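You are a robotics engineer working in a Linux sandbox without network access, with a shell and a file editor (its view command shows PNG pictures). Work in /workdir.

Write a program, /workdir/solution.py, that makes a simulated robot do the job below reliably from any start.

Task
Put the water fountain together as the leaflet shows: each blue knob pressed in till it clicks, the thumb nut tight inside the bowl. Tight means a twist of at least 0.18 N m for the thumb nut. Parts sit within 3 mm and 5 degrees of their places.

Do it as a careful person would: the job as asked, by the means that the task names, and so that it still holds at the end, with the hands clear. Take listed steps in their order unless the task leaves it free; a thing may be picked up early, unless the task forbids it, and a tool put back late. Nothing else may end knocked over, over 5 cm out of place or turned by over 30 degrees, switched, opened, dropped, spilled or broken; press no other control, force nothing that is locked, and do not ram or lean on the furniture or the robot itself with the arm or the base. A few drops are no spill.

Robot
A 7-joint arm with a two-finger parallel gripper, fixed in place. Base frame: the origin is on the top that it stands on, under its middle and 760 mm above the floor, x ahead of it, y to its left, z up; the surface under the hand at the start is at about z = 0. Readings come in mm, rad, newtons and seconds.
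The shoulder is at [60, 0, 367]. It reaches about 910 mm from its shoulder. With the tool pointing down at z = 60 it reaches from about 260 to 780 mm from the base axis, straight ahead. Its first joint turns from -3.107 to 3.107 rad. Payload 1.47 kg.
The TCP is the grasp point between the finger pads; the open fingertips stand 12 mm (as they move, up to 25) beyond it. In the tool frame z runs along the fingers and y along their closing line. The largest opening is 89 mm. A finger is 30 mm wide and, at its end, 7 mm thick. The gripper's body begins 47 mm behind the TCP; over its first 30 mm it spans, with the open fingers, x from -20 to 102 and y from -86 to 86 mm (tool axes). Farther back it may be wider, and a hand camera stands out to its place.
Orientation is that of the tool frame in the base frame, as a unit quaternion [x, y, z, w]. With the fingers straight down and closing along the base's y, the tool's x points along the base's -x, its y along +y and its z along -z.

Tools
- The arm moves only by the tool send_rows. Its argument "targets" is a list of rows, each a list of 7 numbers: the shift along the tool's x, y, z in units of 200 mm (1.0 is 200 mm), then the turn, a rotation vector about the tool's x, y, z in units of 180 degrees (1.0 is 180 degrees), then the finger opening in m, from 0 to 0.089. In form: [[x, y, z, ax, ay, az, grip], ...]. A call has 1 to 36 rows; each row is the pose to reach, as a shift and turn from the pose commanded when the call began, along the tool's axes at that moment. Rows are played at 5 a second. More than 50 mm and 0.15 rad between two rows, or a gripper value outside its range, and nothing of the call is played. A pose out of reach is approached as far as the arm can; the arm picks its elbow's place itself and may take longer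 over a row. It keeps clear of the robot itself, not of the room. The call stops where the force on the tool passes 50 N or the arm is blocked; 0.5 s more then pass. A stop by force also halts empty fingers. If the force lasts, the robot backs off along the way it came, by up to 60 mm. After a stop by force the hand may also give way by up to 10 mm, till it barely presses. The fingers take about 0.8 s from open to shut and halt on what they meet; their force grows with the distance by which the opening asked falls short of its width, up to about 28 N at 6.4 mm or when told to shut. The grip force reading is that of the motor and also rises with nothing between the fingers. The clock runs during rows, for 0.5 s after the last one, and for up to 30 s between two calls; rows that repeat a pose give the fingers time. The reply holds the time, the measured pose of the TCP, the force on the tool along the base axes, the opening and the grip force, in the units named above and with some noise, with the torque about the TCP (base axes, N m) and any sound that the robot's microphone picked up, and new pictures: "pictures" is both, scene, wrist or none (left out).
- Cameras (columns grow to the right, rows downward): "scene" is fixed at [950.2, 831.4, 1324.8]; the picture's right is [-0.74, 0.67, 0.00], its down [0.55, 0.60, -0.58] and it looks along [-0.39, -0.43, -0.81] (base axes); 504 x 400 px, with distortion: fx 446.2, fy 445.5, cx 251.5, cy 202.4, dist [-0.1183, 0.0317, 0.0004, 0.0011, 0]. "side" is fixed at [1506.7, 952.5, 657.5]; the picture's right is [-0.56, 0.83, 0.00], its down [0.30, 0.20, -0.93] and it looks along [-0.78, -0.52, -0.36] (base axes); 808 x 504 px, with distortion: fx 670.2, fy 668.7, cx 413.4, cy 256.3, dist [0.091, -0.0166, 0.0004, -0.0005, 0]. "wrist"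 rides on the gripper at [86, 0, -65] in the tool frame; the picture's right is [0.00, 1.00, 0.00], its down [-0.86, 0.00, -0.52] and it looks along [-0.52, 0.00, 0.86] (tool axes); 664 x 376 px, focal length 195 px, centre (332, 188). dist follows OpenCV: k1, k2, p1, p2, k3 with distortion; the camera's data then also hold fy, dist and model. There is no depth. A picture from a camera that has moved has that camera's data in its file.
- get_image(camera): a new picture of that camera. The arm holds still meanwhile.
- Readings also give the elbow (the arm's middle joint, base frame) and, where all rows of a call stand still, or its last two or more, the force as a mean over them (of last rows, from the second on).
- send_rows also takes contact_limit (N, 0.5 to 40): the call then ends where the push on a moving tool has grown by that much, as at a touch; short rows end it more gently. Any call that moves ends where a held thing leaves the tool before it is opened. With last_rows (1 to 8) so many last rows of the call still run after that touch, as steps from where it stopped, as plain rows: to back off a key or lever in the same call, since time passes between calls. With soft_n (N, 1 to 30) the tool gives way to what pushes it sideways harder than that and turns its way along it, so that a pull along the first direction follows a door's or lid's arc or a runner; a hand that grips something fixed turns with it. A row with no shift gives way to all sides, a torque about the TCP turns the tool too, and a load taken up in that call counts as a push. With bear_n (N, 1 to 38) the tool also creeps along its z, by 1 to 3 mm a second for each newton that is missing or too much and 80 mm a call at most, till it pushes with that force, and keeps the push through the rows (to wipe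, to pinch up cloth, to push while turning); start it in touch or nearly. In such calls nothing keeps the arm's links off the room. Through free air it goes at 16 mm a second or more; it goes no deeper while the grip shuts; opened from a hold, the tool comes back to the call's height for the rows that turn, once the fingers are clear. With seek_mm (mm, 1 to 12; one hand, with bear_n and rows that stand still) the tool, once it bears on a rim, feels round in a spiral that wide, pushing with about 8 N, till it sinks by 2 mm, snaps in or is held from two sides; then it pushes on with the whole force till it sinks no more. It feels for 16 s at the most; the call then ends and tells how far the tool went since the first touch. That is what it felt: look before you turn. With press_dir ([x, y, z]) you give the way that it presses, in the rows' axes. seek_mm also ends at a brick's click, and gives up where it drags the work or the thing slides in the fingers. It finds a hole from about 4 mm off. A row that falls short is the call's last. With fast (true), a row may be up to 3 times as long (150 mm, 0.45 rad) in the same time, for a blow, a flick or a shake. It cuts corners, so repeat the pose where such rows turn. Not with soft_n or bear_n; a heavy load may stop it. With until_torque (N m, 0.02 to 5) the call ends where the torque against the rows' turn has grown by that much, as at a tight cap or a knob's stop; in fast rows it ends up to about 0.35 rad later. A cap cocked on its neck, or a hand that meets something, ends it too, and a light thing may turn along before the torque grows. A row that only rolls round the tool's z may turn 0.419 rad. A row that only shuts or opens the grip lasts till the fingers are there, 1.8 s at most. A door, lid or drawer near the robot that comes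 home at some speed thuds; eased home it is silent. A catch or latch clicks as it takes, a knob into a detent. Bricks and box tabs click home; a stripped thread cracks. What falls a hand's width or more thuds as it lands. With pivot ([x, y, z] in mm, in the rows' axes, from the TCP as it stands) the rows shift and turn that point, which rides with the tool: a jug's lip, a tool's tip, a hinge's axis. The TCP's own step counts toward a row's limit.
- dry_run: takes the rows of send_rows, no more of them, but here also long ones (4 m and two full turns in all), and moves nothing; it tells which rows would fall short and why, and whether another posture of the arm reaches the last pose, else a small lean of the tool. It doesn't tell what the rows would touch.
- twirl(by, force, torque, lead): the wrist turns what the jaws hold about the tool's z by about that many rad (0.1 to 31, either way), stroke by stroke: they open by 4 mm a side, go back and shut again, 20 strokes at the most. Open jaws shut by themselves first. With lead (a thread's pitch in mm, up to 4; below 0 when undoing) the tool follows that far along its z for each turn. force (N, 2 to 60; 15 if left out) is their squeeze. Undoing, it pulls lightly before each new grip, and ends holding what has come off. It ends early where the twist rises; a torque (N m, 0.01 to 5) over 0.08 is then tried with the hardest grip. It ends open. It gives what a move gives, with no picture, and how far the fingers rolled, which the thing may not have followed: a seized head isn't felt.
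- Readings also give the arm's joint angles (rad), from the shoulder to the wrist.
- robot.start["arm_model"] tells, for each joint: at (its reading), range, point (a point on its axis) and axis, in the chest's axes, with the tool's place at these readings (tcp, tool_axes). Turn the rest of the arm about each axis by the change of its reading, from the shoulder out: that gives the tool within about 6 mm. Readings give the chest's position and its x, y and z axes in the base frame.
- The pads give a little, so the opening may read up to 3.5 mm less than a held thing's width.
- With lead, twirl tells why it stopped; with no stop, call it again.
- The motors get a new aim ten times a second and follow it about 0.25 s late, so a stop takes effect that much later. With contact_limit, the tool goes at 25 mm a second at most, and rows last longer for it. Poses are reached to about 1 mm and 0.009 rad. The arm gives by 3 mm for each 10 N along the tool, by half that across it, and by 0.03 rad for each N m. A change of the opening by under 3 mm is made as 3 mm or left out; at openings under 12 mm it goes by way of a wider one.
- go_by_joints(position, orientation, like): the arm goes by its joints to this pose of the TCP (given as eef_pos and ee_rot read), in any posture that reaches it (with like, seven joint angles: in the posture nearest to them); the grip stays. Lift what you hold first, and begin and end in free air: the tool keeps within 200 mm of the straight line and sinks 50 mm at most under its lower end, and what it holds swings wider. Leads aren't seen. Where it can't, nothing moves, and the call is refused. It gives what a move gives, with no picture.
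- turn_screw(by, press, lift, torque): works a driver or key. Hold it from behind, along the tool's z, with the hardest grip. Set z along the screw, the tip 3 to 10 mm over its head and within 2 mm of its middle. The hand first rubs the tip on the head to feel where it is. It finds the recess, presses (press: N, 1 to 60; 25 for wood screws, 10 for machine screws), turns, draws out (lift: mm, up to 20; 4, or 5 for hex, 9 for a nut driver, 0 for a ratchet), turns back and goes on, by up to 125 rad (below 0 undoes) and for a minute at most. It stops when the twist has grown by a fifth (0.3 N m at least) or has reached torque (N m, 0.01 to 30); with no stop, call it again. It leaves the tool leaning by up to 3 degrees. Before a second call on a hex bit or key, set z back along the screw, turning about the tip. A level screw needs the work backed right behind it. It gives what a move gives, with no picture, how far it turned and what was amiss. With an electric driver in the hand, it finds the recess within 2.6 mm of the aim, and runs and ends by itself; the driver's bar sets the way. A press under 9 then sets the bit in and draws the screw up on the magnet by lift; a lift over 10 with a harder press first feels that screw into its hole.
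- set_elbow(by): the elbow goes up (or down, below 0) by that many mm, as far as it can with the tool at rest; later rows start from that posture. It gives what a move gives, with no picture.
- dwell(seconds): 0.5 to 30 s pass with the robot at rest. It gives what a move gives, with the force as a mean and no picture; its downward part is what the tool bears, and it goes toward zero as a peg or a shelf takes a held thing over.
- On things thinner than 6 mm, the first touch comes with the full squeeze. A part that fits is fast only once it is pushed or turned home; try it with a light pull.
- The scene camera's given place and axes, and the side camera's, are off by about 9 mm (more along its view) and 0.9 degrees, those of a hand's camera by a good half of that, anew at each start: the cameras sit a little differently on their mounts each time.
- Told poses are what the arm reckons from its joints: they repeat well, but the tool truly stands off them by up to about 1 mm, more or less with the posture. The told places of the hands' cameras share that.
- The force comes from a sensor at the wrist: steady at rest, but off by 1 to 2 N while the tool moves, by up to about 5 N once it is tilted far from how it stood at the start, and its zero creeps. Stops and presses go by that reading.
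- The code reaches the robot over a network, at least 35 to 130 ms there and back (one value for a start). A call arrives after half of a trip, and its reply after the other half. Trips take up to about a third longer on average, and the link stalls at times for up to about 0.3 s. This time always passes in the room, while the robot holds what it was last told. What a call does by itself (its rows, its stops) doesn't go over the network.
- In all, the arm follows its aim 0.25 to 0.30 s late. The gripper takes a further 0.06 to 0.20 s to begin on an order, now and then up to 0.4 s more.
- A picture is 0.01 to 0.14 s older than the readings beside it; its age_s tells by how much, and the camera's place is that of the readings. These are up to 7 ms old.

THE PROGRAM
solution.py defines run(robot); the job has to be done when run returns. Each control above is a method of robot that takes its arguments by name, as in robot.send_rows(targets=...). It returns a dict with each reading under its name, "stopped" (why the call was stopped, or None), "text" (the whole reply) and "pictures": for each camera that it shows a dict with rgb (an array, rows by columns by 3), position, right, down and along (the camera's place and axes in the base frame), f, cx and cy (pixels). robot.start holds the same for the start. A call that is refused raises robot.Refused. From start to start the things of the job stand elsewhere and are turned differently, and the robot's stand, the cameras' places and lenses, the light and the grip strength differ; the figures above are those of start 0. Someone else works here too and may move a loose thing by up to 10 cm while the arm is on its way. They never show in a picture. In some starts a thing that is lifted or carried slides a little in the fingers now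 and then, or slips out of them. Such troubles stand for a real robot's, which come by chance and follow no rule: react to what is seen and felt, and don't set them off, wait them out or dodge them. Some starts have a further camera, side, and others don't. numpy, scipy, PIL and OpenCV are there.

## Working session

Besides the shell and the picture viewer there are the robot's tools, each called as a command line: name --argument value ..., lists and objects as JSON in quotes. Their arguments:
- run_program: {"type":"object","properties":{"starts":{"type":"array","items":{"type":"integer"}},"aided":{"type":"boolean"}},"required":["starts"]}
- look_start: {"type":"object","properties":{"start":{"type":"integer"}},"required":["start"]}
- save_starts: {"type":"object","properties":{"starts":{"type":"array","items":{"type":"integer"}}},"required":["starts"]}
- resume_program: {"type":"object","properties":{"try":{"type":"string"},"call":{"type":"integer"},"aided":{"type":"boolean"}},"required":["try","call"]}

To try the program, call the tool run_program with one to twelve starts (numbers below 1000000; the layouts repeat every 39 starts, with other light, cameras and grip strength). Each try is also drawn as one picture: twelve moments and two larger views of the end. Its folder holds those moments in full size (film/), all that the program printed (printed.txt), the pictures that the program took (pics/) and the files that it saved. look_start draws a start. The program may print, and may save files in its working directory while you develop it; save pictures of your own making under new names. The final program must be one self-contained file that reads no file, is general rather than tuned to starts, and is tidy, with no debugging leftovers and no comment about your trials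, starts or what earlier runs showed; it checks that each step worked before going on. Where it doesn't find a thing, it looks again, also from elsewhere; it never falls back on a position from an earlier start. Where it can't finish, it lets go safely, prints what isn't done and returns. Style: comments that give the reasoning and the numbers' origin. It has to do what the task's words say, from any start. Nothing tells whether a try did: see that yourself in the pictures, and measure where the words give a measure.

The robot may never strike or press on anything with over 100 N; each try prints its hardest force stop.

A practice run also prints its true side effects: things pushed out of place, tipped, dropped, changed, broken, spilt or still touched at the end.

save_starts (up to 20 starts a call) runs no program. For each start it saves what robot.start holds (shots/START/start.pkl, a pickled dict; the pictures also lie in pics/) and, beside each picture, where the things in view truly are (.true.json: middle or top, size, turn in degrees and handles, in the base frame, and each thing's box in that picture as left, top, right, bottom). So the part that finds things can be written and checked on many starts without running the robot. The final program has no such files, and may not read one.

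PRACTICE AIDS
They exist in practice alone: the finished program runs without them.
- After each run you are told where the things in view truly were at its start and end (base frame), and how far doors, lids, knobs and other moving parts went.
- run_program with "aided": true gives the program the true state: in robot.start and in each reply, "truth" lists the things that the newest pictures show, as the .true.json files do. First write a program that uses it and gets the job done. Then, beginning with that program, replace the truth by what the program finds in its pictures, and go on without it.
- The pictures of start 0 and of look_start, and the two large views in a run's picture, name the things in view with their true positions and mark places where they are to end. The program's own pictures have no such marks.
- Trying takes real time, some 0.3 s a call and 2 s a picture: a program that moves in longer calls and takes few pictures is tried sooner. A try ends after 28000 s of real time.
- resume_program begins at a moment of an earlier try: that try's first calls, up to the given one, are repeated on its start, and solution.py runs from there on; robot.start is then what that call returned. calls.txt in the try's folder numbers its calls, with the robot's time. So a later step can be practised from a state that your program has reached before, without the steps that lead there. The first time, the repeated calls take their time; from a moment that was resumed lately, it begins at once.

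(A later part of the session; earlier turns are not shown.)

```bash
cd /workdir && cat src/3_see.py src/4_find.py
```

```text
# ---------------------------------------------------------------------------------- sight

CAMERA_AT = np.array([86.0, 0.0, -65.0])        # in the tool frame


def looking_from(place, yaw, tilt=15.0):
    """The tool pose that puts the camera at a place. At this tilt it sees 28 degrees ahead."""
    return pointing_down(place, yaw, tilt) @ shift(-CAMERA_AT)


def wood_colour(picture):
    """The table's colour in this light: the mean of the warmer, but not the warmest, pixels."""
    pixels = cv2.blur(picture["rgb"], (3, 3))[:220:3, ::3].reshape(-1, 3) + 1.0
    warmth = pixels[:, 0] / pixels[:, 2]
    low, high = np.percentile(warmth, [55, 90])
    wood = pixels[(warmth >= low) & (warmth <= high)].mean(0)
    return wood / wood.sum()


# Each level is 0 on wood and about 1 on its material. Measured (cool, rosy): steel, marble and
# glass (0.3, -0.1), blue (1.2, -0.3), brass (-0.4, 0.1), cork (-0.1, 0.1).
LEVELS = {"grey": lambda cool, rosy, dark: (cool - 2 * rosy) / 0.45,
          "blue": lambda cool, rosy, dark: (cool - 0.5) / 0.5,
          "brass": lambda cool, rosy, dark: (-cool - 0.08) / 0.22,
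          "cork": lambda cool, rosy, dark: (rosy + 0.2 * np.minimum(cool, 0) - 0.01) / 0.06,
          "dark": lambda cool, rosy, dark: dark / 0.5}


class View:
    """One picture of the hand camera, with the places of the camera and the fingers."""

    def __init__(self, picture, tool, opening, wood, mount):
        self.told = shift(picture["position"])
        self.told[:3, :3] = Rotation.from_matrix(np.transpose(
            [picture["right"], picture["down"], picture["along"]])).as_matrix()
        self.camera, self.tool, self.opening = self.told @ mount, tool, opening
        self.focal, self.middle = picture["f"], np.array([picture["cx"], picture["cy"]]) - 0.5
        rgb = cv2.GaussianBlur(picture["rgb"].astype(np.float32), (0, 0), 0.6)
        self.size = np.array(rgb.shape[1::-1])
        # Colours are taken against the wood's, which cancels the light's cast. The floor
        # under the brightness keeps the noise of dark pixels, as between the planks, small.
        self.light = rgb.sum(2) + 0.15 * np.percentile(rgb.sum(2), 70)
        red, green, blue = np.moveaxis(rgb / wood.astype(np.float32) / self.light[..., None], 2, 0)
        self.cool, shade = blue - (red + green) / 2, np.log(self.light)
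        self.hues = self.cool, red - green, cv2.GaussianBlur(shade, (0, 0), 10) - shade
        self.shares, self.covered = {}, np.zeros(rgb.shape[:2], np.uint8)

    def past(self, covers):
        """This view without the pixels that some convex sets of points cover."""
        view = copy.copy(self)
        view.covered = self.covered.copy()
        for points in covers:
            points = points[(points - self.camera[:3, 3]) @ self.camera[:3, 2] > 10]
            if len(points) > 2:
                corners = cv2.convexHull(self.project(points).round().astype(np.int32))
                cv2.fillConvexPoly(view.covered, corners, 1)
        return view

    def level(self, colour, pixels):
        return LEVELS[colour](*(sample(hue, pixels) for hue in self.hues))

    def share(self, colour, blur, pixels):
        """How much of each pixel's neighbourhood has this colour, from 0 to 1."""
        if (colour, blur) not in self.shares:   # kept as bytes, to save memory
            share = cv2.GaussianBlur(np.clip(LEVELS[colour](*self.hues), 0, 1), (0, 0), blur)
            self.shares[colour, blur] = cv2.convertScaleAbs(share, alpha=255)
        return sample(self.shares[colour, blur], pixels) / np.float32(255)

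    def project(self, points):
        local = (points - self.camera[:3, 3]) @ self.camera[:3, :3]
        return local[..., :2] / np.maximum(local[..., 2:], 1) * self.focal + self.middle

    def shows(self, points):
        """Which points lie in the picture, not covered and not behind the hand."""
        pixels = self.project(points)
        column, row = np.moveaxis(np.clip(pixels + 0.5, 0, self.size - 1).astype(int), -1, 0)
        seen = ((pixels > 3) & (pixels < self.size - 4)).all(-1) & (self.covered[row, column] == 0)
        seen &= (points - self.camera[:3, 3]) @ self.camera[:3, 2] > 20
        eye = (self.camera[:3, 3] - self.tool[:3, 3]) @ self.tool[:3, :3]
        rays = (points - self.camera[:3, 3]) @ self.tool[:3, :3]
        for x in np.linspace(-16, 16, 7):       # where each ray passes through the fingers' width
            part = (x - eye[0]) / np.minimum(rays[..., 0], -1e-6)
            aside = np.abs(eye[1] + part * rays[..., 1]) - self.opening / 2
            back = fingertip(self.opening) - eye[2] - part * rays[..., 2]
            thick = np.interp(back, [8, 12, 34, 55], [9, 13, 14, 45])
            seen &= (part > 1) | (back < -2) | ((back < 48) & ((aside < -1.5) | (aside > thick)))
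        return seen

    def steepness(self, points):
        return -unit(points - self.camera[:3, 3])[..., 2]


def sample(image, pixels):
    """An image's values at an (n, m, 2) array of places."""
    return cv2.remap(image, pixels.astype(np.float32), None, cv2.INTER_LINEAR,
                     borderMode=cv2.BORDER_REPLICATE)


def table_grid(step, height=0.0):
    """Points over the part of the table that the arm works on."""
    x, y = np.meshgrid(np.arange(-80, 780, step), np.arange(-700, 860, step), indexing="ij")
    return np.dstack([x, y, np.full(x.shape, height)]).astype(float)


def calibrate(views):
    """Finds how the camera truly sits on the hand, which is up to about 10 mm off the told.

    Laid onto the table, all pictures must show the planks and their grain in the same places.
    That takes pictures from two heights and with the hand turned both ways.
    """
    mount, bare = np.eye(4), []
    for view in views:
        other = (np.abs(cv2.medianBlur(view.cool, 5) - 0.03) > 0.17).astype(np.uint8)
        other = cv2.dilate(cv2.morphologyEx(other, cv2.MORPH_OPEN, np.ones((5, 5))), np.ones((13, 13)))
        bare.append(1 - other.astype(np.float32))
    for step, blur in [(6, 1.7)] * 4 + [(4, 1.2)] * 6 + [(2.5, 1.0)] * 6:
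        grid, shades, weights, effects = table_grid(step), [], [], []
        grid = grid[grid[:, 0, 0] > 160][:, np.abs(grid[0, :, 1] - 100) < 520]
        for view, wood in zip(views, bare):
            view.camera = view.told @ mount
            pixels, rays = view.project(grid), grid - view.camera[:3, 3]
            smooth = cv2.GaussianBlur(view.light, (0, 0), 0.5 * step * view.focal / view.camera[2, 3])
            flat = sample(smooth, pixels)
            shade = cv2.GaussianBlur(flat, (0, 0), blur) / cv2.GaussianBlur(flat, (0, 0), 3 * blur)
            usable = view.shows(grid) & (view.steepness(grid) > 0.6) & (sample(wood, pixels) > 0.99)
            by_x, by_y = np.gradient(shade, step)
            slope = np.dstack([by_x, by_y, -(by_x * rays[..., 0] + by_y * rays[..., 1]) / rays[..., 2]])
            axes = view.camera[:3, :3]
            effect = -np.dstack([slope @ axes, np.radians(np.cross(rays, slope) @ axes)])
            weights.append(cv2.erode(usable.astype(np.float32), np.ones((7, 7))))
            effects.append(effect[weights[-1] > 0])
            shades.append(shade)
        shades, weights = np.array(shades), np.array(weights)
        for _ in range(2):                      # the second time, what disagrees counts less
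            misfit = shades - (weights * shades).sum(0) / (weights.sum(0) + 1e-6)
            weights = weights / (1 + (misfit / 0.14) ** 2)
        # Least squares on how each picture's shade changes with the mount against the mean one.
        means, stiffness, pull = np.zeros((*grid.shape[:2], 6)), 1e-4 * np.eye(6), 0
        for weight, effect in zip(weights / (weights.sum(0) + 1e-6), effects):
            means[weight > 0] += weight[weight > 0, None] * effect
        for weight, effect, off in zip(weights, effects, misfit):
            used = weight > 0
            weighted = (effect - means[used]).T * weight[used]
            stiffness, pull = stiffness + weighted @ (effect - means[used]), pull + weighted @ off[used]
        mount = mount @ nudge(-1.3 * np.linalg.solve(stiffness, pull))
    for view in views:
        view.camera = view.told @ mount
    return mount


def lathe(*profile, at=np.eye(4)):
    """Corner points of a convex turned piece, from its (radius, height) pairs."""
    around = np.radians(np.arange(0, 360, 6))
    return carry(at, np.array([(r * np.cos(a), r * np.sin(a), z) for r, z in profile for a in around]))


def block(half_x, half_y, bottom, top, at=np.eye(4)):
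    return carry(at, np.array(list(itertools.product((-half_x, half_x), (-half_y, half_y), (bottom, top)))))


def outline(pieces, pose, view):
    """Visible points on the outlines of convex pieces: colour, place, pixel, outward normal."""
    drawn = []
    for colour, corners in pieces:
        points = carry(pose, corners)
        pixels = view.project(points)
        order = cv2.convexHull(pixels.astype(np.float32), returnPoints=False)[:, 0]
        loop = np.append(order, order[0])
        sides = np.diff(pixels[loop], axis=0)
        normals = unit(sides[:, ::-1] * [1, -1])
        run = np.append(0, np.cumsum(np.linalg.norm(sides, axis=1)))
        count = int(np.clip(run[-1] / 2.5, 12, 110))
        at = (np.arange(count) + 0.5) * run[-1] / count
        places = np.stack([np.interp(at, run, points[loop, k]) for k in range(3)], 1)
        drawn.append((colour, np.linalg.norm(points.mean(0) - view.camera[:3, 3]), pixels[order],
                      normals, places, normals[np.searchsorted(run, at).clip(1, len(order)) - 1]))
    found = []
    for piece in drawn:
        colour, distance, _, _, places, outward = piece
        pixels, keep = view.project(places), view.shows(places)
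        for other in drawn:
            if other is not piece and (other[0] == colour or other[1] < distance):
                beyond = (pixels + outward) @ other[3].T - (other[2] * other[3]).sum(1)
                keep &= beyond.max(1) > 0
        if colour and keep.any():
            found.append((colour, places[keep], pixels[keep], outward[keep]))
    return found


class Edges:
    """A part's outline points of one colour in one view, and how they move with the part."""

    def __init__(self, view, colour, outlines, frame):
        self.view, self.colour = view, colour
        places, self.pixels, self.outward = (
            np.vstack([found[k] for found in outlines if found[0] == colour]) for k in (1, 2, 3))
        axes = frame[:3, :3].T
        moves = [np.broadcast_to(axis, places.shape) for axis in axes]
        moves += [np.radians(np.cross(axis, places - frame[:3, 3])) for axis in axes]
        self.rates = (view.project(places + 0.01 * np.array(moves)) - self.pixels) / 0.01

    def contrast(self, guesses, blur):
        """For each guessed move, how much more of the colour lies inside than outside."""
        pixels = self.pixels + np.tensordot(guesses, self.rates, 1)
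        aside = self.outward * (1.5 * blur + 0.5)
        inside, outside = (self.view.share(self.colour, blur, pixels + way * aside) for way in (-1, 1))
        return (inside - outside).sum(1)

    def offsets(self, reach):
        """How far out the picture's edge lies from each point (pixels), and its strength."""
        steps = np.arange(-reach, reach + 0.01, 0.25)
        pixels = self.pixels[:, None] + steps[:, None] * self.outward[:, None]
        inside, outside = (self.view.level(self.colour, pixels + way * self.outward[:, None])
                           for way in (-0.75, 0.75))
        drop = np.maximum(inside - outside, 0)
        peak = np.maximum(drop - 0.6 * drop.max(1, keepdims=True), 0) + 1e-9
        return peak @ steps / peak.sum(1), np.minimum(drop.max(1) / 0.4, 1)


def edges_of(pieces, pose, views, frame):
    found = []
    for view in views:
        outlines = outline(pieces, pose, view)
        found += [Edges(view, colour, outlines, frame) for colour in sorted({o[0] for o in outlines})]
    return found


def match(edges, guesses, blur):
    """The mean contrast at each guessed move, about 0.5 to 1 for a part that is there.

    Each colour counts alike, so that a small piece can tell similar parts apart.
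    """
    groups = [[e for e in edges if e.colour == colour] for colour in sorted({e.colour for e in edges})]
    scores = [sum(e.contrast(guesses, blur) for e in group) / (sum(len(e.pixels) for e in group) + 4)
              for group in groups]
    return np.mean(scores, 0) if scores else np.zeros(len(guesses))


def likeness(pieces, pose, views, blur=0.7):
    return match(edges_of(pieces, pose, views, pose), np.zeros((1, 6)), blur)[0]


GUESSES = np.vstack([np.zeros(6), np.random.default_rng(0).uniform(-1, 1, (3000, 6))])


def fit(pieces, pose, views, frame, spans, polish=True):
    """Moves a pose until the pieces' outlines lie on the pictures' edges; returns it and its match.

    It may shift along and turn about the frame's axes, by about the six spans (mm, degrees).
    """
    spans, moved = np.array(spans, float), np.zeros(6)
    guesses = GUESSES[:int(min(len(GUESSES), 8 ** np.count_nonzero(spans)))] * spans

    def current():
        return frame @ nudge(moved) @ inverse(frame) @ pose

    def edges():
        return edges_of(pieces, current(), views, frame @ shift(moved[:3]))

    for scale, blur in ((1, 2.0), (0.35, 1.0)):
        moved += scale * guesses[match(edges(), scale * guesses, blur).argmax()]
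    for reach in (3, 2.5, 2, 2) if polish else ():
        # Least squares across the edges. The spans hold what the pictures leave open.
        stiffness = np.diag(4 / np.maximum(spans, 1e-4) ** 2)
        pull = -stiffness @ moved
        for group in edges():
            offset, strength = group.offsets(reach)
            across = (group.rates * group.outward).sum(-1)
            weighted = across * strength / (1 + (offset / (0.4 * reach)) ** 2)
            stiffness, pull = stiffness + weighted @ across.T, pull + weighted @ offset
        moved += np.linalg.solve(stiffness, pull)
    return current(), likeness(pieces, current(), views)


# ----------------------------------------------------------------------- what parts look like

def rod(start, end, radius):
    """Corner points of a round bar in the x-z plane."""
    return np.vstack([lathe((radius, 0), at=shift(x, 0, z) @ turn("y", 90))[::6] for x, z in (start, end)])


# Convex pieces and their colours, measured from close pictures. A piece with no colour only
# hides what is behind it. The sides of steel parts mirror the wood, so only their tops count.
RIM = [("grey", lathe((72, 0), (72, 17), (69, 20)))]
LOOKS = {
    "foot": RIM + [("", lathe((14, 30), (14, 110))), ("", lathe((18, 110), (18, 114.5))),
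                   ("brass", block(6.8, 6.8, 114.5, 136)), ("brass", lathe((4, 136), (4, 159), (3, 160)))],
    "cross": [("grey", lathe((20, 32), (20, 36.5), (18.5, 38)))] + [
        ("grey", carry(socket @ shift(-SOCKET_REACH, 0, 0), piece)) for socket in SOCKETS for piece in (
            rod((20, 26.5), (50, 31.5), 3.7), rod((50, 31.5), (82, 26.5), 3.7),
            lathe((10.3, 36), (9.5, 38), at=shift(SOCKET_REACH, 0, 0)))],
    "knob": [("blue", lathe((9.5, 16), (11.3, 18.5), (11.3, 31), (8.5, 34))),
             ("brass", lathe((7.5, 12), (7.5, 16))), ("brass", lathe((3.5, 0), (4.5, 1), (4.5, 12)))],
    "washer": [("cork", lathe((21, 0), (21, 8))), ("dark", lathe((4.8, 8)))],
    "bowl": [("grey", lathe((64, 62), (64, 75)))],      # under its band it is as clear as air
    "nut": [("brass", lathe((17, 0), (17, 4))), ("brass", lathe((9.5, 4), (9.5, 29))),
            ("brass", lathe((12, 29), (14.5, 31.5), (14.5, 47), (12.5, 49)))],
    "sieve": [("grey", lathe((66, 16), (66, 18)))],
    "lid": [("grey", lathe((66, 6), (60, 18), (48, 30), (30, 40), (12, 44))),
            ("blue", lathe((9, 45), (11.5, 50), (11.5, 59), (9, 63), (4, 65)))],
    "holder": [("cork", block(105, 22, 0, 20))] + [("dark", block(5.2, 5.2, 0, 0.1, at)) for at in HOLES],
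    "leaflet": [("grey", block(LEAFLET_WIDTH / 2, 1, 0, LEAFLET_LENGTH, turn("x", -LEAFLET_LEAN)))],
}

# The round patch by which each part is first noticed: its colour, height in the part and radius.
MARKS = {"foot": ("grey", 18, 72), "cross": ("grey", 37, 20), "knob": ("blue", 25, 11),
         "washer": ("cork", 7, 21), "bowl": ("grey", 70, 64), "nut": ("brass", 25, 17),
         "sieve": ("grey", 17, 66), "lid": ("blue", 56, 11)}


def lying(kind, height, slope=0.0):
    """A part on its side, with its mark over the origin and its top towards +x."""
    return shift(0, 0, height) @ turn("y", 90 + slope) @ shift(0, 0, -MARKS[kind][1])


def on_its_head(kind):
    return shift(0, 0, ROUND[kind][-1][2]) @ turn("x", 180)


# The ways in which a part can rest on a level, and the turn after which each looks the same.
RESTS = {kind: [(np.eye(4), 0)] for kind in MARKS}
RESTS["cross"] = [(np.eye(4), 90)]
RESTS["knob"] = [(lying("knob", 11.3), 360), (on_its_head("knob"), 0)]
RESTS["nut"] = [(lying("nut", 15.5, 3), 360), (np.eye(4), 0), (on_its_head("nut"), 0)]
IN_HOLDER = (shift(0, 0, 8), 0)         # a knob with its stem in one of the holes


def looks(kind, pose):
    """The pieces to look for; the head of an upright knob hides the rest of it."""
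    return LOOKS[kind][:1] if kind == "knob" and upright(pose) else LOOKS[kind]


def mark_of(kind, pose):
    return (pose @ shift(0, 0, MARKS[kind][1] if kind in MARKS else 0))[:3, 3]


def plan_view(views, colour, height, step):
    """The share of a colour at each place of a level, the steepest view counting the most."""
    grid = table_grid(step, height)
    total, weights = 0, 1e-3
    for view in views:
        weight = view.shows(grid) * np.maximum(view.steepness(grid), 0) ** 4
        total = total + weight * view.share(colour, 0.7, view.project(grid))
        weights = weights + weight
    return (total / weights).astype(np.float32)


def peaks(scores, step, spacing, count):
    """The best places of a map made on table_grid, at least spacing apart."""
    grid, scores, found = table_grid(step)[..., :2], scores.copy(), []
    for _ in range(count):
        best = np.unravel_index(scores.argmax(), scores.shape)
        if scores[best] < 0.04:         # a knob on its head, the faintest thing, gives 0.07
            break
        found.append(grid[best].copy())
        scores[np.linalg.norm(grid - grid[best], axis=2) < spacing] = 0
    return found


def patch_scores(plan, inner, outer):
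    """How much more of a colour lies within one mask than within another, at each place."""
    return cv2.filter2D(plan, -1, inner / inner.sum() - outer / outer.sum())


def best_rest(kind, place, views, rests, known=np.eye(4)):
    """The pose and match of a part whose mark is within 8 mm of the place, however it rests.

    Of the yaws at which it looks the same, it gets the one nearest to a known pose's.
    """
    tries, first = [], bearing(known[:3, 2] if lies(known) else known[:3, 0])
    for rest, period in rests:
        for yaw in first + np.arange(-period / 2, period / 2 or 1, 22.5):
            pose = shift(place, 0) @ turn("z", yaw) @ rest
            spans = (8, 8, 0, 0, 0, 14 if period else 0)
            pose, score = fit(looks(kind, pose), pose, views, shift(place, 0), spans, polish=False)
            tries.append((pose, score, period))
    pose, _, period = max(tries, key=lambda found: found[1])
    for spans in ((3, 3, 0, 0, 0, 10 if period else 0), (2, 2, 0, 0, 0, 8 if period else 0)):
        pose, score = fit(looks(kind, pose), pose, views, shift(mark_of(kind, pose)), spans)
    return pose, score


def true_rest(pose, views):
    """A knob lies level on its head, or else tipped by 20 degrees with its stem's end on the table."""
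    frame = shift(mark_of("knob", pose)) @ turn("z", bearing(pose[:3, 2]))
    level = inverse(frame) @ pose
    found = frame @ shift(0, 0, 0.7) @ turn("y", -10) @ level
    for spans in ((3, 3, 1, 0, 14, 8), (2, 2, 1, 0, 10, 5)):
        found = fit(LOOKS["knob"], found, views, frame, spans)[0]
    print(" pitch", round(np.degrees(np.arcsin(found[2, 2]))), np.round((mark_of("knob", found) - frame[:3, 3]) @ frame[:3, :3], 1))      # DEBUG
    # The fit gives up to 7 degrees for a level one and 9 or more for a tipped one; between them
    # lies a compromise, whose error the socket forgives.
    tipped = np.interp(np.degrees(np.arcsin(found[2, 2])), [4, 12], [0, 1])
    return frame @ nudge(tipped * np.array([1, 0, 1.5, 0, -20, 0])) @ level


TURN_PLAY = {"cross": 4}                # on the square spigot; the other parts are round


def gauge(kind, pose, views):
    """How far over a pose a part is seen to be (from -6 to 30 mm), and its match there."""
    pieces, rises = looks(kind, pose), np.arange(-6, 30, 1.5)
    scores = [likeness(pieces, raised(pose, rise), views, 1.2) for rise in rises]
    found, score = fit(pieces, raised(pose, rises[np.argmax(scores)]), views, pose,
                       (3, 3, 3, 0, 0, TURN_PLAY.get(kind, 0)))
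    return found[2, 3] - pose[2, 3], score


def centred(kind, pose, views):
    """A pose shifted, by up to 20 mm on its level, to where the part is seen."""
    return fit(looks(kind, pose), pose, views, pose, (20, 20, 0, 0, 0, TURN_PLAY.get(kind, 0)))[0]


def steepest(views, place):
    """The two views that look down on a place best; at a slant the table's sheen looks grey."""
    point = np.array([place])
    seeing = [view for view in views if view.shows(point)[0]]
    seeing.sort(key=lambda view: (view.camera[2, 3] - place[2]) / view.steepness(point)[0] ** 4)
    return seeing[:2]


def likely_places(kind, views, count, floor=0.0, middle=(0, 0), reach=np.inf):
    """Where on a level, within reach of a middle, a part's mark may be; the likeliest first."""
    colour, _, radius = MARKS[kind]
    height, step = floor + mark_of(kind, RESTS[kind][0][0])[2], 3
    x, y = np.mgrid[-33:34, -33:34] * step
    across, plan = np.hypot(x, y), plan_view(views, colour, height, step)
    masks = [(across <= radius, (across > radius + 3) & (across < radius + 14))]
    if kind == "cross":                 # its hub alone is too like any grey corner
        asides = [np.abs(np.dstack([x, y]) @ turn("z", yaw)[:2, :2]).min(2) for yaw in range(0, 90, 5)]
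        masks = [((aside < 5) & (across < 98), (np.abs(aside - 16) < 4) & (across < 98))
                 for aside in asides]
    scores = np.max([patch_scores(plan, inner, outer) for inner, outer in masks], 0)
    scores[np.linalg.norm(table_grid(step)[..., :2] - middle, axis=2) > reach] = 0
    return [np.append(place, height) for place in peaks(scores, step, max(radius, 20), count)]


def search_long(kind, views):
    """The pose and match of the holder, by its row of holes, or of the leaflet, by its lower edge."""
    step = 3 if kind == "holder" else 8
    plan = plan_view(views, *(("dark", 20) if kind == "holder" else ("grey", 0)), step)
    x, y = np.mgrid[-36:37, -36:37] * step
    tries = []
    for yaw in range(0, 180 if kind == "holder" else 360, 3):
        along, back = np.moveaxis(np.dstack([x, y]) @ turn("z", yaw)[:2, :2], 2, 0)
        if kind == "holder":
            inner = (np.abs(np.abs(np.abs(along) - HOLE_PITCH) - HOLE_PITCH / 2) < 5) & (np.abs(back) < 5)
            outer = (np.abs(along) < 100) & (np.abs(back) < 5) & ~inner
        else:
            inner = (np.abs(along) < LEAFLET_WIDTH / 2) & (back > 0) & (back < 40)
            outer = (np.abs(along) < LEAFLET_WIDTH / 2 + 30) & (back > -30) & (back < 30) & ~inner
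        scores = patch_scores(plan, inner, outer)
        tries += [(scores.max(), yaw, place) for place in peaks(scores, step, 0, 1)]
    found = [(None, 0.0)]
    for _, yaw, place in sorted(tries, key=lambda one: -one[0])[:3]:
        # A knob in the holder or a knot in the table may put its row of holes off by one.
        for along in (0, -HOLE_PITCH, HOLE_PITCH) if kind == "holder" else [0]:
            frame = shift(place, 0) @ turn("z", yaw) @ shift(along, 0, 0)
            seeing = steepest(views, np.append(place, 0)) if kind == "holder" else views
            found.append(fit(LOOKS[kind], frame, seeing, frame, (2 * step, 2 * step, 0, 0, 0, 3)))
    return max(found, key=lambda one: one[1])


def spigot_yaw(place, views):
    """How the foot's square spigot is turned, from the edges of its top as seen from above."""
    x, y = np.mgrid[-40:41, -40:41] * 0.3
    grid, total = np.dstack([x + place[0], y + place[1], np.full(x.shape, 136.0)]), 0
    for view in views:
        by_x, by_y = np.gradient(cv2.GaussianBlur(sample(view.cool, view.project(grid)), (0, 0), 1.5))
        slopes = (by_x + 1j * by_y)[np.abs(np.hypot(x, y) - 8) < 2.5]
        # Four times their angle is the same for all four sides.
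        total += (slopes ** 4 / (np.abs(slopes) ** 2 + 1e-12)).sum()
    return np.degrees(np.angle(total)) / 4


def hulls(kind, pose):
    """Convex sets of points that cover a thing in a picture; the flat holder hides nothing."""
    pieces = [lathe((radius, bottom), (radius, top)) for radius, bottom, top, _ in ROUND.get(kind, [])]
    if kind in ("cross", "leaflet"):
        pieces += [corners for _, corners in LOOKS[kind]]
    return [carry(pose, corners) for corners in pieces]
```

```bash
cd /workdir && cat src/5_grasp.py src/6_bench.py
```

```text
# --------------------------------------------------------------------------------- grasps

HOVER, CLOSE = 105.0, 35.0      # the hand looks at a part from this far back from the grasp


def drawn_back(pose, way):
    """Back along the fingers, by enough to get them out from under the cross, and then up."""
    return raised(pose @ shift(0, 0, -1.5 * min(way, CLOSE)), max(way - CLOSE, 0))


class Grasp:
    """How the hand takes a part: the part's pose in the tool frame, the widths and the way back."""

    def __init__(self, pose, tips, yaw, width, tilt=0.0, play=7.0, penalty=0.0,
                 narrowest=None, back=raised):
        tool = pointing_down(tips, yaw, tilt) @ shift(0, 0, -fingertip(narrowest or width))
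        self.hold, self.opening = inverse(tool) @ pose, round(width + 2 * play)
        self.widths = ((narrowest or width) - 3, width + 3)     # the pads give by up to 3 mm
        self.penalty, self.back = penalty, back

    def tool(self, pose, way=0.0):
        return self.back(pose @ inverse(self.hold), way)


def top_grasps(kind, pose):
    """Grasps from straight above, for a part that stands as it will sit."""
    place, yaws = pose[:3, 3], np.arange(0, 360, 15)
    if not upright(pose):
        return []
    if kind == "cross":                 # between the arms, which the fingers' edges line up
        return [Grasp(pose, place + 25 * UP, bearing(pose[:3, 0]) + yaw, 44) for yaw in yaws[3::6]]
    if kind == "bowl":                  # it is wider than the jaws open, so by its wall
        return [Grasp(pose, place + 62 * heading(yaw) + 55 * UP, yaw + side, 5, play=9)
                for yaw in yaws for side in (-90, 90)]
    height, width = {"knob": (17, 22.6), "washer": (1.8, 42), "nut": (29, 29),
                     "sieve": (12, 16), "lid": (46, 23)}[kind]
    return [Grasp(pose, place + height * UP, yaw, width, play=play, penalty=penalty)
            for yaw in yaws for play, penalty in ((7, 0), (3.5, 0.5))]


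def leaning_grasps(kind, pose):
    """Grasps of a lying knob or nut by its head, from which the wrist can bring it upright.

    The fingers lean towards the part's lower end, their lowest corner 2 mm over the table. On a
    knob their front corner stays 2 mm behind the collar's underside, clear of the socket. The nut
    is to be stood on the table, which the camera only clears with a lean of 47 degrees or more.
    """
    if not lies(pose):
        return []
    head = (pose @ shift(0, 0, 25 if kind == "knob" else 39))[:3, 3] - ROUND[kind][-1][0] * UP
    yaw, grasps = bearing(-pose[:3, 2]), []
    width, best, tilts = (22.6, 28, (4, 12, 20, 28, 36)) if kind == "knob" else (29, 50, (47, 53, 59))
    for tilt, (play, penalty) in itertools.product(tilts, ((6, 0), (3, 0.5))):
        ahead = 11 - 15 * np.cos(np.radians(tilt)) if kind == "knob" else 6
        tips = head + ahead * heading(yaw) + (2 + 15 * np.sin(np.radians(tilt))) * UP
        grasps.append(Grasp(pose, tips, yaw, width, tilt, play, penalty + abs(tilt - best) / 40))
    return grasps


def freeing_grasps(kind, pose):
    """Grasps that only serve to lay a knob or nut somewhere else, from a tight place or its head.

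    Across a lying part or end to end is best. At a slant, the part turns as the fingers close.
    """
    if upright(pose):
        return []
    (radius, low, high, _), grasps = ROUND[kind][-1], []
    head, points = (pose @ shift(0, 0, (low + high) / 2))[:3, 3], carry(pose, skin(kind)[:, :3])
    floor, first = points[:, 2].min(), bearing(pose[:3, 2] if lies(pose) else pose[:3, 0])
    # Over the table the hand can lean from -40 to 58. From its head, a part is turned by 90.
    # On a lying one, leaning fingers reach ahead so that their lowest corner is beside its middle.
    stances = [(-36, 0, 0), (54, 0, 0)]
    if lies(pose):
        stances = [(0, 0, aside) for aside in range(-12, 13, 4)] + [
            (tilt, np.copysign(11, tilt), aside) for tilt in (-36, -20, 25, 54) for aside in (-3, 0, 3)]
    for yaw in range(0, 360, 15):
        way, closing = heading(first + yaw), heading(first + yaw + 90)
        across = (points - head) @ closing if lies(pose) else np.array([-radius, radius])
        middle = head * [1, 1, 0] + (across.min() + across.max()) / 2 * closing
        skew = abs((yaw + 45) % 90 - 45) / 20 + 0.5 * abs(np.sin(np.radians(yaw))) if lies(pose) else 0
        for (tilt, ahead, aside), play in itertools.product(stances, (5, 2.5)):
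            tips = middle + (ahead + aside) * way + (floor + 2.5 + 15 * np.sin(np.radians(abs(tilt)))) * UP
            penalty = skew + abs(aside) / 12 + abs(tilt) / 40 + (5 - play) / 5
            grasps.append(Grasp(pose, tips, first + yaw, np.ptp(across), tilt, play, penalty,
                                2 * radius, drawn_back))
    return grasps


def rate(model, poses, balls, obstacles, least=1.0, above=HOVER, back=raised):
    """How good each tool pose is, coming from above: clear of things and easy for the arm.

    -inf marks one that comes nearer to something than least, or that the arm cannot take.
    """
    poses = np.array(poses)
    gap = np.min([clearance(back(poses, part * above), balls, obstacles, table=False)
                  for part in (0, 0.2, 0.45, 0.7, 1)], 0)
    body = balls[balls[:, 3] > 15]      # fingers may come near the table, the hand's body may not
    usable = np.flatnonzero((gap >= least) & (clearance(poses, body, []) > 4))
    scores = np.full(len(poses), -np.inf)
    if len(usable):
        joints, cost = model.postures(poses[usable])
        lifts = np.isfinite(model.postures(back(poses[usable], above))[1])
        cost[~lifts | (model.link_gaps(joints, obstacles) < 0)] = np.inf
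        scores[usable] = -cost - 5 / (2 + np.minimum(gap[usable], 20))
    return scores


def rate_grasps(model, grasps, thing, obstacles):
    """Rates grasps of a thing; on the hand's way down, nothing may hide it from the camera."""
    tools, mark = np.array([grasp.tool(thing.pose) for grasp in grasps]), mark_of(thing.kind, thing.pose)
    back, along = grasps[0].back, np.linspace(0, 0.8, 12)[:, None]
    sight = np.hstack([carry(back(tools, way), CAMERA_AT[None]) * (1 - along) + mark * along
                       for way in (HOVER, CLOSE)])
    plain, scores = gaps(sight, np.array([5.0]), obstacles) > 0, np.full(len(grasps), -np.inf)
    openings = np.array([grasp.opening for grasp in grasps])
    for opening in set(openings[plain]):
        same = plain & (openings == opening)
        scores[same] = rate(model, tools[same], hand(opening), obstacles, back=back)
    return scores - [grasp.penalty for grasp in grasps]


# ------------------------------------------------------------------ what is where on the table

# How many there are of each thing, in an order that finds the most telling ones first.
KINDS = {"foot": 1, "lid": 1, "cross": 1, "bowl": 1, "sieve": 1, "nut": 1, "holder": 1,
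         "washer": 1, "knob": 4, "leaflet": 1}
STOCK = {kind: count for kind, count in KINDS.items() if kind in ROUND}
# Under this match a thing is taken not to be there. Small things blur, so they match less well.
LEAST_MATCH = {"foot": 0.32, "lid": 0.3, "cross": 0.25, "bowl": 0.22, "sieve": 0.4, "washer": 0.38,
               "nut": 0.25, "knob": 0.12, "holder": 0.28, "leaflet": 0.2}
FAINT_MATCH = 0.1       # does for a part that the hand or other parts half hide
# What a small part that falls may come to lie on: the height and radius of each such floor.
FLOORS = {"sieve": (3, 52), "bowl": (4.5, 42), "foot": (20, 68), "holder": (20, 105)}
WIDE = ("bowl", "sieve", "lid")         # these may come to lie cocked, on a rim or on another part
ON_FOUNTAIN = 50.0      # any floor over this height is a seat on the fountain

# The leaflet's order. For each part: the height of its seat over the table; how far over the seat
# it is clear of what it goes onto (the stud ends at 160, the bowl's rim at 220); and how far over
# the seat it may seem to be and still have gone on, which is well under where it would stick.
# The nut's seat is where it sinks to on the stud's end, before it is screwed down.
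Seat = collections.namedtuple("Seat", "height clear slack")
SEATS = {"cross": Seat(99, 57, 6), "knob": Seat(125, 22, 2.5), "washer": Seat(137, 35, 5),
         "bowl": Seat(145, 27, 5), "nut": Seat(157.5, 77, 2.2), "sieve": Seat(204, 28, 5),
         "lid": Seat(216, 20, 2.5)}

# Camera places and yaws that between them see all the table that the arm reaches.
SURVEY = [((330, 520, 430), 15), ((400, 230, 430), 0), ((400, -40, 430), 0), ((320, -330, 430), -15),
          ((640, -150, 290), -50), ((640, 300, 290), 50)]
# Before the first look, anything as tall as the foot or the leaflet may stand anywhere.
UNKNOWN = [box(np.eye(4), (-100, -700, 0), (800, 900, 165)),
           box(np.eye(4), (-100, 230, 0), (180, 900, 240))]
# Someone may have moved a loose part, so the hand travels over the tallest, the bowl.
LOOSE_LAYER = box(np.eye(4), (-100, -700, 0), (800, 900, 60))


class Thing:
    def __init__(self, kind, pose, floor=0.0):
        self.kind, self.pose, self.floor, self.seated = kind, pose, floor, kind == "foot"


class Bench:
    """What is known of the things, and the looking that keeps it true."""

    def __init__(self, arm):
        self.arm, self.things, self.refuted = arm, [], []
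        self.held, self.hold = None, None       # the part in the hand and its pose in the tool frame
        self.wood, self.mount = None, np.eye(4)

    def all(self, kind, seated=None):
        return [thing for thing in self.things if thing.kind == kind and seated in (None, thing.seated)]

    def one(self, kind):
        return self.all(kind)[0]

    def loose(self):
        return [thing for thing in self.things if thing.kind in SEATS and not thing.seated]

    def lacking(self):
        return [kind for kind, count in STOCK.items() if len(self.all(kind)) < count]

    def seats(self, kind):
        """The free seats for a kind of part."""
        if kind != "knob":
            return [raised(self.one("foot").pose, SEATS[kind].height)]
        cross = raised(self.one("cross").pose, SEATS[kind].height - SEATS["cross"].height)
        return [cross @ socket for socket in SOCKETS
                if all(apart(cross @ socket, knob.pose) > 30 for knob in self.all(kind, seated=True))]

    def overshadowed(self):
        """The loose parts that the cross would keep the hand from: it needs 50 mm, or 25 leaning."""
        shadow = solids("cross", raised(self.one("foot").pose, -25))    # its arms level with the table
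        return [thing for thing in self.loose() if thing.kind != "cross" and gap_at(
            mark_of(thing.kind, thing.pose) * [1, 1, 0], shadow) < (25 if lies(thing.pose) else 50)]

    # ---- getting about

    def obstacles(self, *but):
        return STAND + [solid for thing in self.things if thing not in (self.held, *but)
                        for solid in solids(thing.kind, thing.pose)]

    def balls(self, opening):
        """The hand with what it holds."""
        if not self.held:
            return hand(opening)
        part = skin(self.held.kind)
        part[:, :3] = carry(self.hold, part[:, :3])
        return np.vstack([hand(opening), part])

    def go(self, goal):
        obstacles = self.obstacles() + ([LOOSE_LAYER] if self.all("foot") else UNKNOWN)
        if not self.arm.travel(goal, self.balls(self.arm.width), obstacles):
            raise Trouble(f"the arm did not get through ({self.arm.stopped or 'out of reach'})")

    def look(self):
        self.arm.send([np.eye(4)], pictures="wrist")
        picture = self.arm.reply["pictures"]["wrist"]
        if self.wood is None:
            self.wood = wood_colour(picture)
        return View(picture, self.arm.pose, self.arm.width, self.wood, self.mount)

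    def look_from(self, poses, first=False):
        """A picture from the easiest of some tool poses, or from the first that can be taken."""
        scores = rate(self.arm.model, poses, hand(self.arm.width), self.obstacles(), least=12, above=30)
        if not np.isfinite(scores.max()):
            raise Trouble("there is no room to look")
        self.go(poses[np.argmax(np.isfinite(scores) if first else scores)])
        return self.look()

    def glance(self, poses):
        """A picture from the first of some tool poses that can be taken, as a list: it may be empty."""
        try:
            return [self.look_from(poses, first=True)]
        except Trouble:
            if self.arm.stopped:
                raise
            return []

    def tour(self, aside):
        views = []
        for place, yaw in SURVEY:       # the pole behind the arm or the fountain may be in the way
            views += self.glance([looking_from(np.add(place, aside) + other, yaw)
                                  for other in ((0, 0, 0), (50, 0, 0), (100, 0, 50))])
        if len(views) < 3:
            raise Trouble("the arm cannot look over the table")
        return views

    # ---- finding things

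    def uncluttered(self, views, floor, *but):
        """The views without what known things cover, unless one of them is the floor to search."""
        covers = [hull for thing in self.things if thing not in but and not floor
                  for hull in hulls(thing.kind, thing.pose)]
        return [view.past(covers) for view in views]

    def rests(self, kind, place, floor):
        """How a part may rest on a floor with its mark at a place."""
        if floor > ON_FOUNTAIN:
            return [(shift(0, 0, floor), 90 if kind == "cross" else 0)]
        rests = [(raised(rest, floor), period) for rest, period in RESTS[kind]]
        for holder in self.all("holder") if kind == "knob" else ():
            along, across, _ = carry(inverse(holder.pose), np.array([place]))[0]
            if np.abs(along) < 150 and np.hypot(along % HOLE_PITCH - HOLE_PITCH / 2, across) < 12:
                rests.append(IN_HOLDER)
        return rests

    def search(self, kind, views, floor=0.0, middle=(0, 0), reach=np.inf):
        """Adds the things of a kind that the views show on a floor and that are not known yet."""
        views = self.uncluttered(views, floor)
        if kind in STOCK:
            count = KINDS[kind] - len(self.all(kind)) + 3
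            found = [best_rest(kind, place[:2], steepest(views, place), self.rests(kind, place, floor))
                     for place in likely_places(kind, views, count, floor, middle, reach)]
        else:
            found = [search_long(kind, views)]
        self.admit(kind, found, floor)

    def search_holder(self, views):
        """A knob that stands in the holder is too high to show at its place among those on the table."""
        views = self.uncluttered(views, 0)
        holes = [(holder.pose @ hole)[:3, 3] for holder in self.all("holder") for hole in HOLES]
        self.admit("knob", [best_rest("knob", at[:2], steepest(views, at), [IN_HOLDER]) for at in holes], 0)

    def admit(self, kind, found, floor):
        """Takes the best of some poses and their matches for things, as far as they are credible."""
        for pose, score in sorted(found, key=lambda one: -one[1]):
            if (len(self.all(kind)) < KINDS[kind] and score * self.trust(kind, pose) > LEAST_MATCH[kind]
                    and self.has_room(kind, pose)):
                self.things.append(Thing(kind, pose, floor))

    def trust(self, kind, pose):
        """A find has to match better where a close look saw none."""
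        return 0.7 ** sum(thing.kind == kind and apart(thing.pose, pose) < 20 for thing in self.refuted)

    def has_room(self, kind, pose):
        """A find lies inside no other thing. Only a washer, of its colour, is ruled out by the holder."""
        taken = [solid for thing in self.things for solid in solids(thing.kind, thing.pose)
                 if thing.kind in STOCK or (thing.kind, kind) == ("holder", "washer")]
        return gap_at(mark_of(kind, pose), taken) > 0

    def identify(self, views):
        for kind, count in KINDS.items():
            if kind == "knob":
                self.search_holder(views)
            if len(self.all(kind)) < count:
                self.search(kind, views)

    def search_seats(self, kind, views):
        for seat in self.seats(kind):
            seeing = steepest(views, mark_of(kind, seat))
            seat, least = (centred(kind, seat, seeing), 1) if kind in WIDE else (seat, 2)
            rise, score = gauge(kind, seat, seeing)
            if kind in WIDE: print(" on seat", kind, seat[:2, 3].round(), round(rise, 1), round(score, 2))      # DEBUG
            if score * self.trust(kind, raised(seat, rise)) > least * FAINT_MATCH:
                self.things.append(Thing(kind, raised(seat, rise), seat[2, 3] + rise))

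    def search_off_table(self, kind, views):
        """Looks for a part that may have fallen onto another one, or else onto its own seat."""
        for other in list(self.things) if kind in ("knob", "washer", "nut") else ():
            if other.kind in FLOORS and other.pose[2, 3] == 0 and kind in self.lacking():
                self.search(kind, views, FLOORS[other.kind][0], other.pose[:2, 3], FLOORS[other.kind][1])
        if kind in self.lacking():
            self.search_seats(kind, views)

    def find_foot(self, views):
        """Finds how the camera sits on the hand, and the bare foot to a fraction of a mm."""
        self.mount, self.things = calibrate(views), []
        self.identify(views)
        if not self.all("foot"):
            return []
        # It may be moved meanwhile, so the hand keeps over its stud as if its place were unknown.
        foot, close = self.things.pop(0), []
        place = foot.pose[:3, 3]
        away = bearing(place[:2] - SHOULDER)
        for side in (-1, 1):
            for camera in ((0, 0, 268), 70 * heading(away + 60 * side) + 290 * UP):
                close.append(self.look_from([looking_from(place + camera, away + side * yaw)
                                             for yaw in (60, 75, 90)]))
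        self.mount = calibrate(views + close)
        place = fit(RIM, foot.pose, close, foot.pose, (6, 6, 0, 0, 0, 0))[0][:3, 3]
        foot.pose = shift(place) @ turn("z", spigot_yaw(place, close[::2]))
        for view in close:
            self.check_foot(foot, view)
        self.things.append(foot)
        return close

    def check_foot(self, foot, view):
        """Its rim matches by about 0.7 where it is, and by less than half of that 10 mm off."""
        if self.held:
            view = view.past(hulls(self.held.kind, self.arm.pose @ self.hold))
        if likeness(RIM, foot.pose, self.uncluttered([view], 0, foot), 1.2) < 0.3:
            raise Trouble("the foot is not where it was")

    def follow(self, part, pose, error):
        """A part of the fountain is seen at a pose; a shift within the view's error is none."""
        if apart(pose, part.pose) < error:
            pose = shift(part.pose[:3, 3] - pose[:3, 3]) @ pose
        move = pose @ inverse(part.pose)
        for thing in self.things:
            if thing.seated:
                thing.pose = move @ thing.pose

    def follow_foot(self, views):
        """Finds the foot again, which may have been pushed or moved with all that is on it."""
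        foot = self.one("foot")
        place = foot.pose[:3, 3]
        starts = [shift(other[:2] - place[:2], 0) @ foot.pose
                  for other in [place, *likely_places("foot", views, 3, 0, place[:2], 120)]]
        pose, score = max((fit(RIM, start, views, start, (12, 12, 0, 0, 0, 0)) for start in starts),
                          key=lambda one: one[1])
        print(" foot", np.round(pose[:2, 3] - place[:2], 1), round(score, 2))      # DEBUG
        if score > 2 * FAINT_MATCH:
            self.follow(foot, pose, 3)

    def find_sockets(self):
        """Measures how the cross is turned, for it has some play on the spigot."""
        cross = self.one("cross")
        place = cross.pose[:3, 3]
        top = self.look_from([looking_from(place + 220 * UP, yaw, 25) for yaw in range(0, 360, 15)])
        pose, score = best_rest("cross", place[:2], [top], self.rests("cross", place, place[2]), cross.pose)
        print(" sockets", round(score, 2), np.round(pose[:2, 3] - place[:2], 1))      # DEBUG
        if score < 2 * FAINT_MATCH:
            raise Trouble("the cross is not where it was")
        self.follow(cross, pose, 2)

    def survey(self, due):
        """Looks over the table, from other places each time, till all parts are found."""
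        views, bare = [], due == "cross"
        for aside in ((0, 0, 0), (60, 110, 0), (-50, -110, 0)):
            views += self.tour(aside)
            if bare:
                views += self.find_foot(views)
                bare = not self.all("foot")
            else:
                self.follow_foot(views)
            self.things = [thing for thing in self.things if thing.seated or thing.kind == "leaflet"]
            if due == "knob":           # one left in a socket would pass for one on the table behind it
                self.search_seats(due, views)
            self.identify(views)
            if not self.lacking():
                return
        if bare:
            raise Trouble("the foot is not to be seen")
        self.search_off_table(due, views)

    def refit(self, thing, view):
        """Measures a loose thing anew, however it rests; False if it is not where it was."""
        views, place = self.uncluttered([view], thing.floor, thing), mark_of(thing.kind, thing.pose)
        if thing.kind == "holder":
            pose, score = fit(LOOKS["holder"], thing.pose, views, thing.pose, (6, 6, 0, 0, 0, 3))
        else:
            pose, score = best_rest(thing.kind, place[:2], views,
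                                    self.rests(thing.kind, place, thing.floor), thing.pose)
        there = score > (FAINT_MATCH if thing.floor else LEAST_MATCH[thing.kind])
        if there:
            thing.pose = pose
        return there

    def refine(self, thing, views):
        """Measures a part more closely; False if the last view does not show it there."""
        views, pieces = self.uncluttered(views, thing.floor, thing), looks(thing.kind, thing.pose)
        spans = (3, 3, 0, 0, 0, 8 if thing.kind == "cross" or lies(thing.pose) else 0)
        thing.pose = fit(pieces, thing.pose, views, shift(mark_of(thing.kind, thing.pose)), spans)[0]
        print(" near", thing.kind, np.round([likeness(pieces, thing.pose, [v], 1.2) for v in views], 2))      # DEBUG
        return likeness(pieces, thing.pose, views[-1:], 1.2) > FAINT_MATCH

    def watch(self, view, target):
        """Brings the target and the loose things beside it up to date from a picture.

        What is not where it was is searched for in the picture. A neighbour that is not found
        there is left in its old place, to be on the safe side.
        """
        gone = []
        for thing in self.things:
            if thing.seated or thing.kind == "leaflet":
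                continue
            mark = mark_of(thing.kind, thing.pose)[None]
            plain = (view.steepness(mark)[0] > 0.7
                     and self.uncluttered([view], thing.floor, thing)[0].shows(mark)[0])
            if (thing is target or plain) and not self.refit(thing, view):
                gone.append(thing)
        if target in gone:
            self.refuted.append(target)
        if gone:
            self.things = [thing for thing in self.things if thing not in gone]
            self.identify([view])
            self.things += [thing for thing in gone if thing is not target
                            and len(self.all(thing.kind)) < KINDS[thing.kind]]
```

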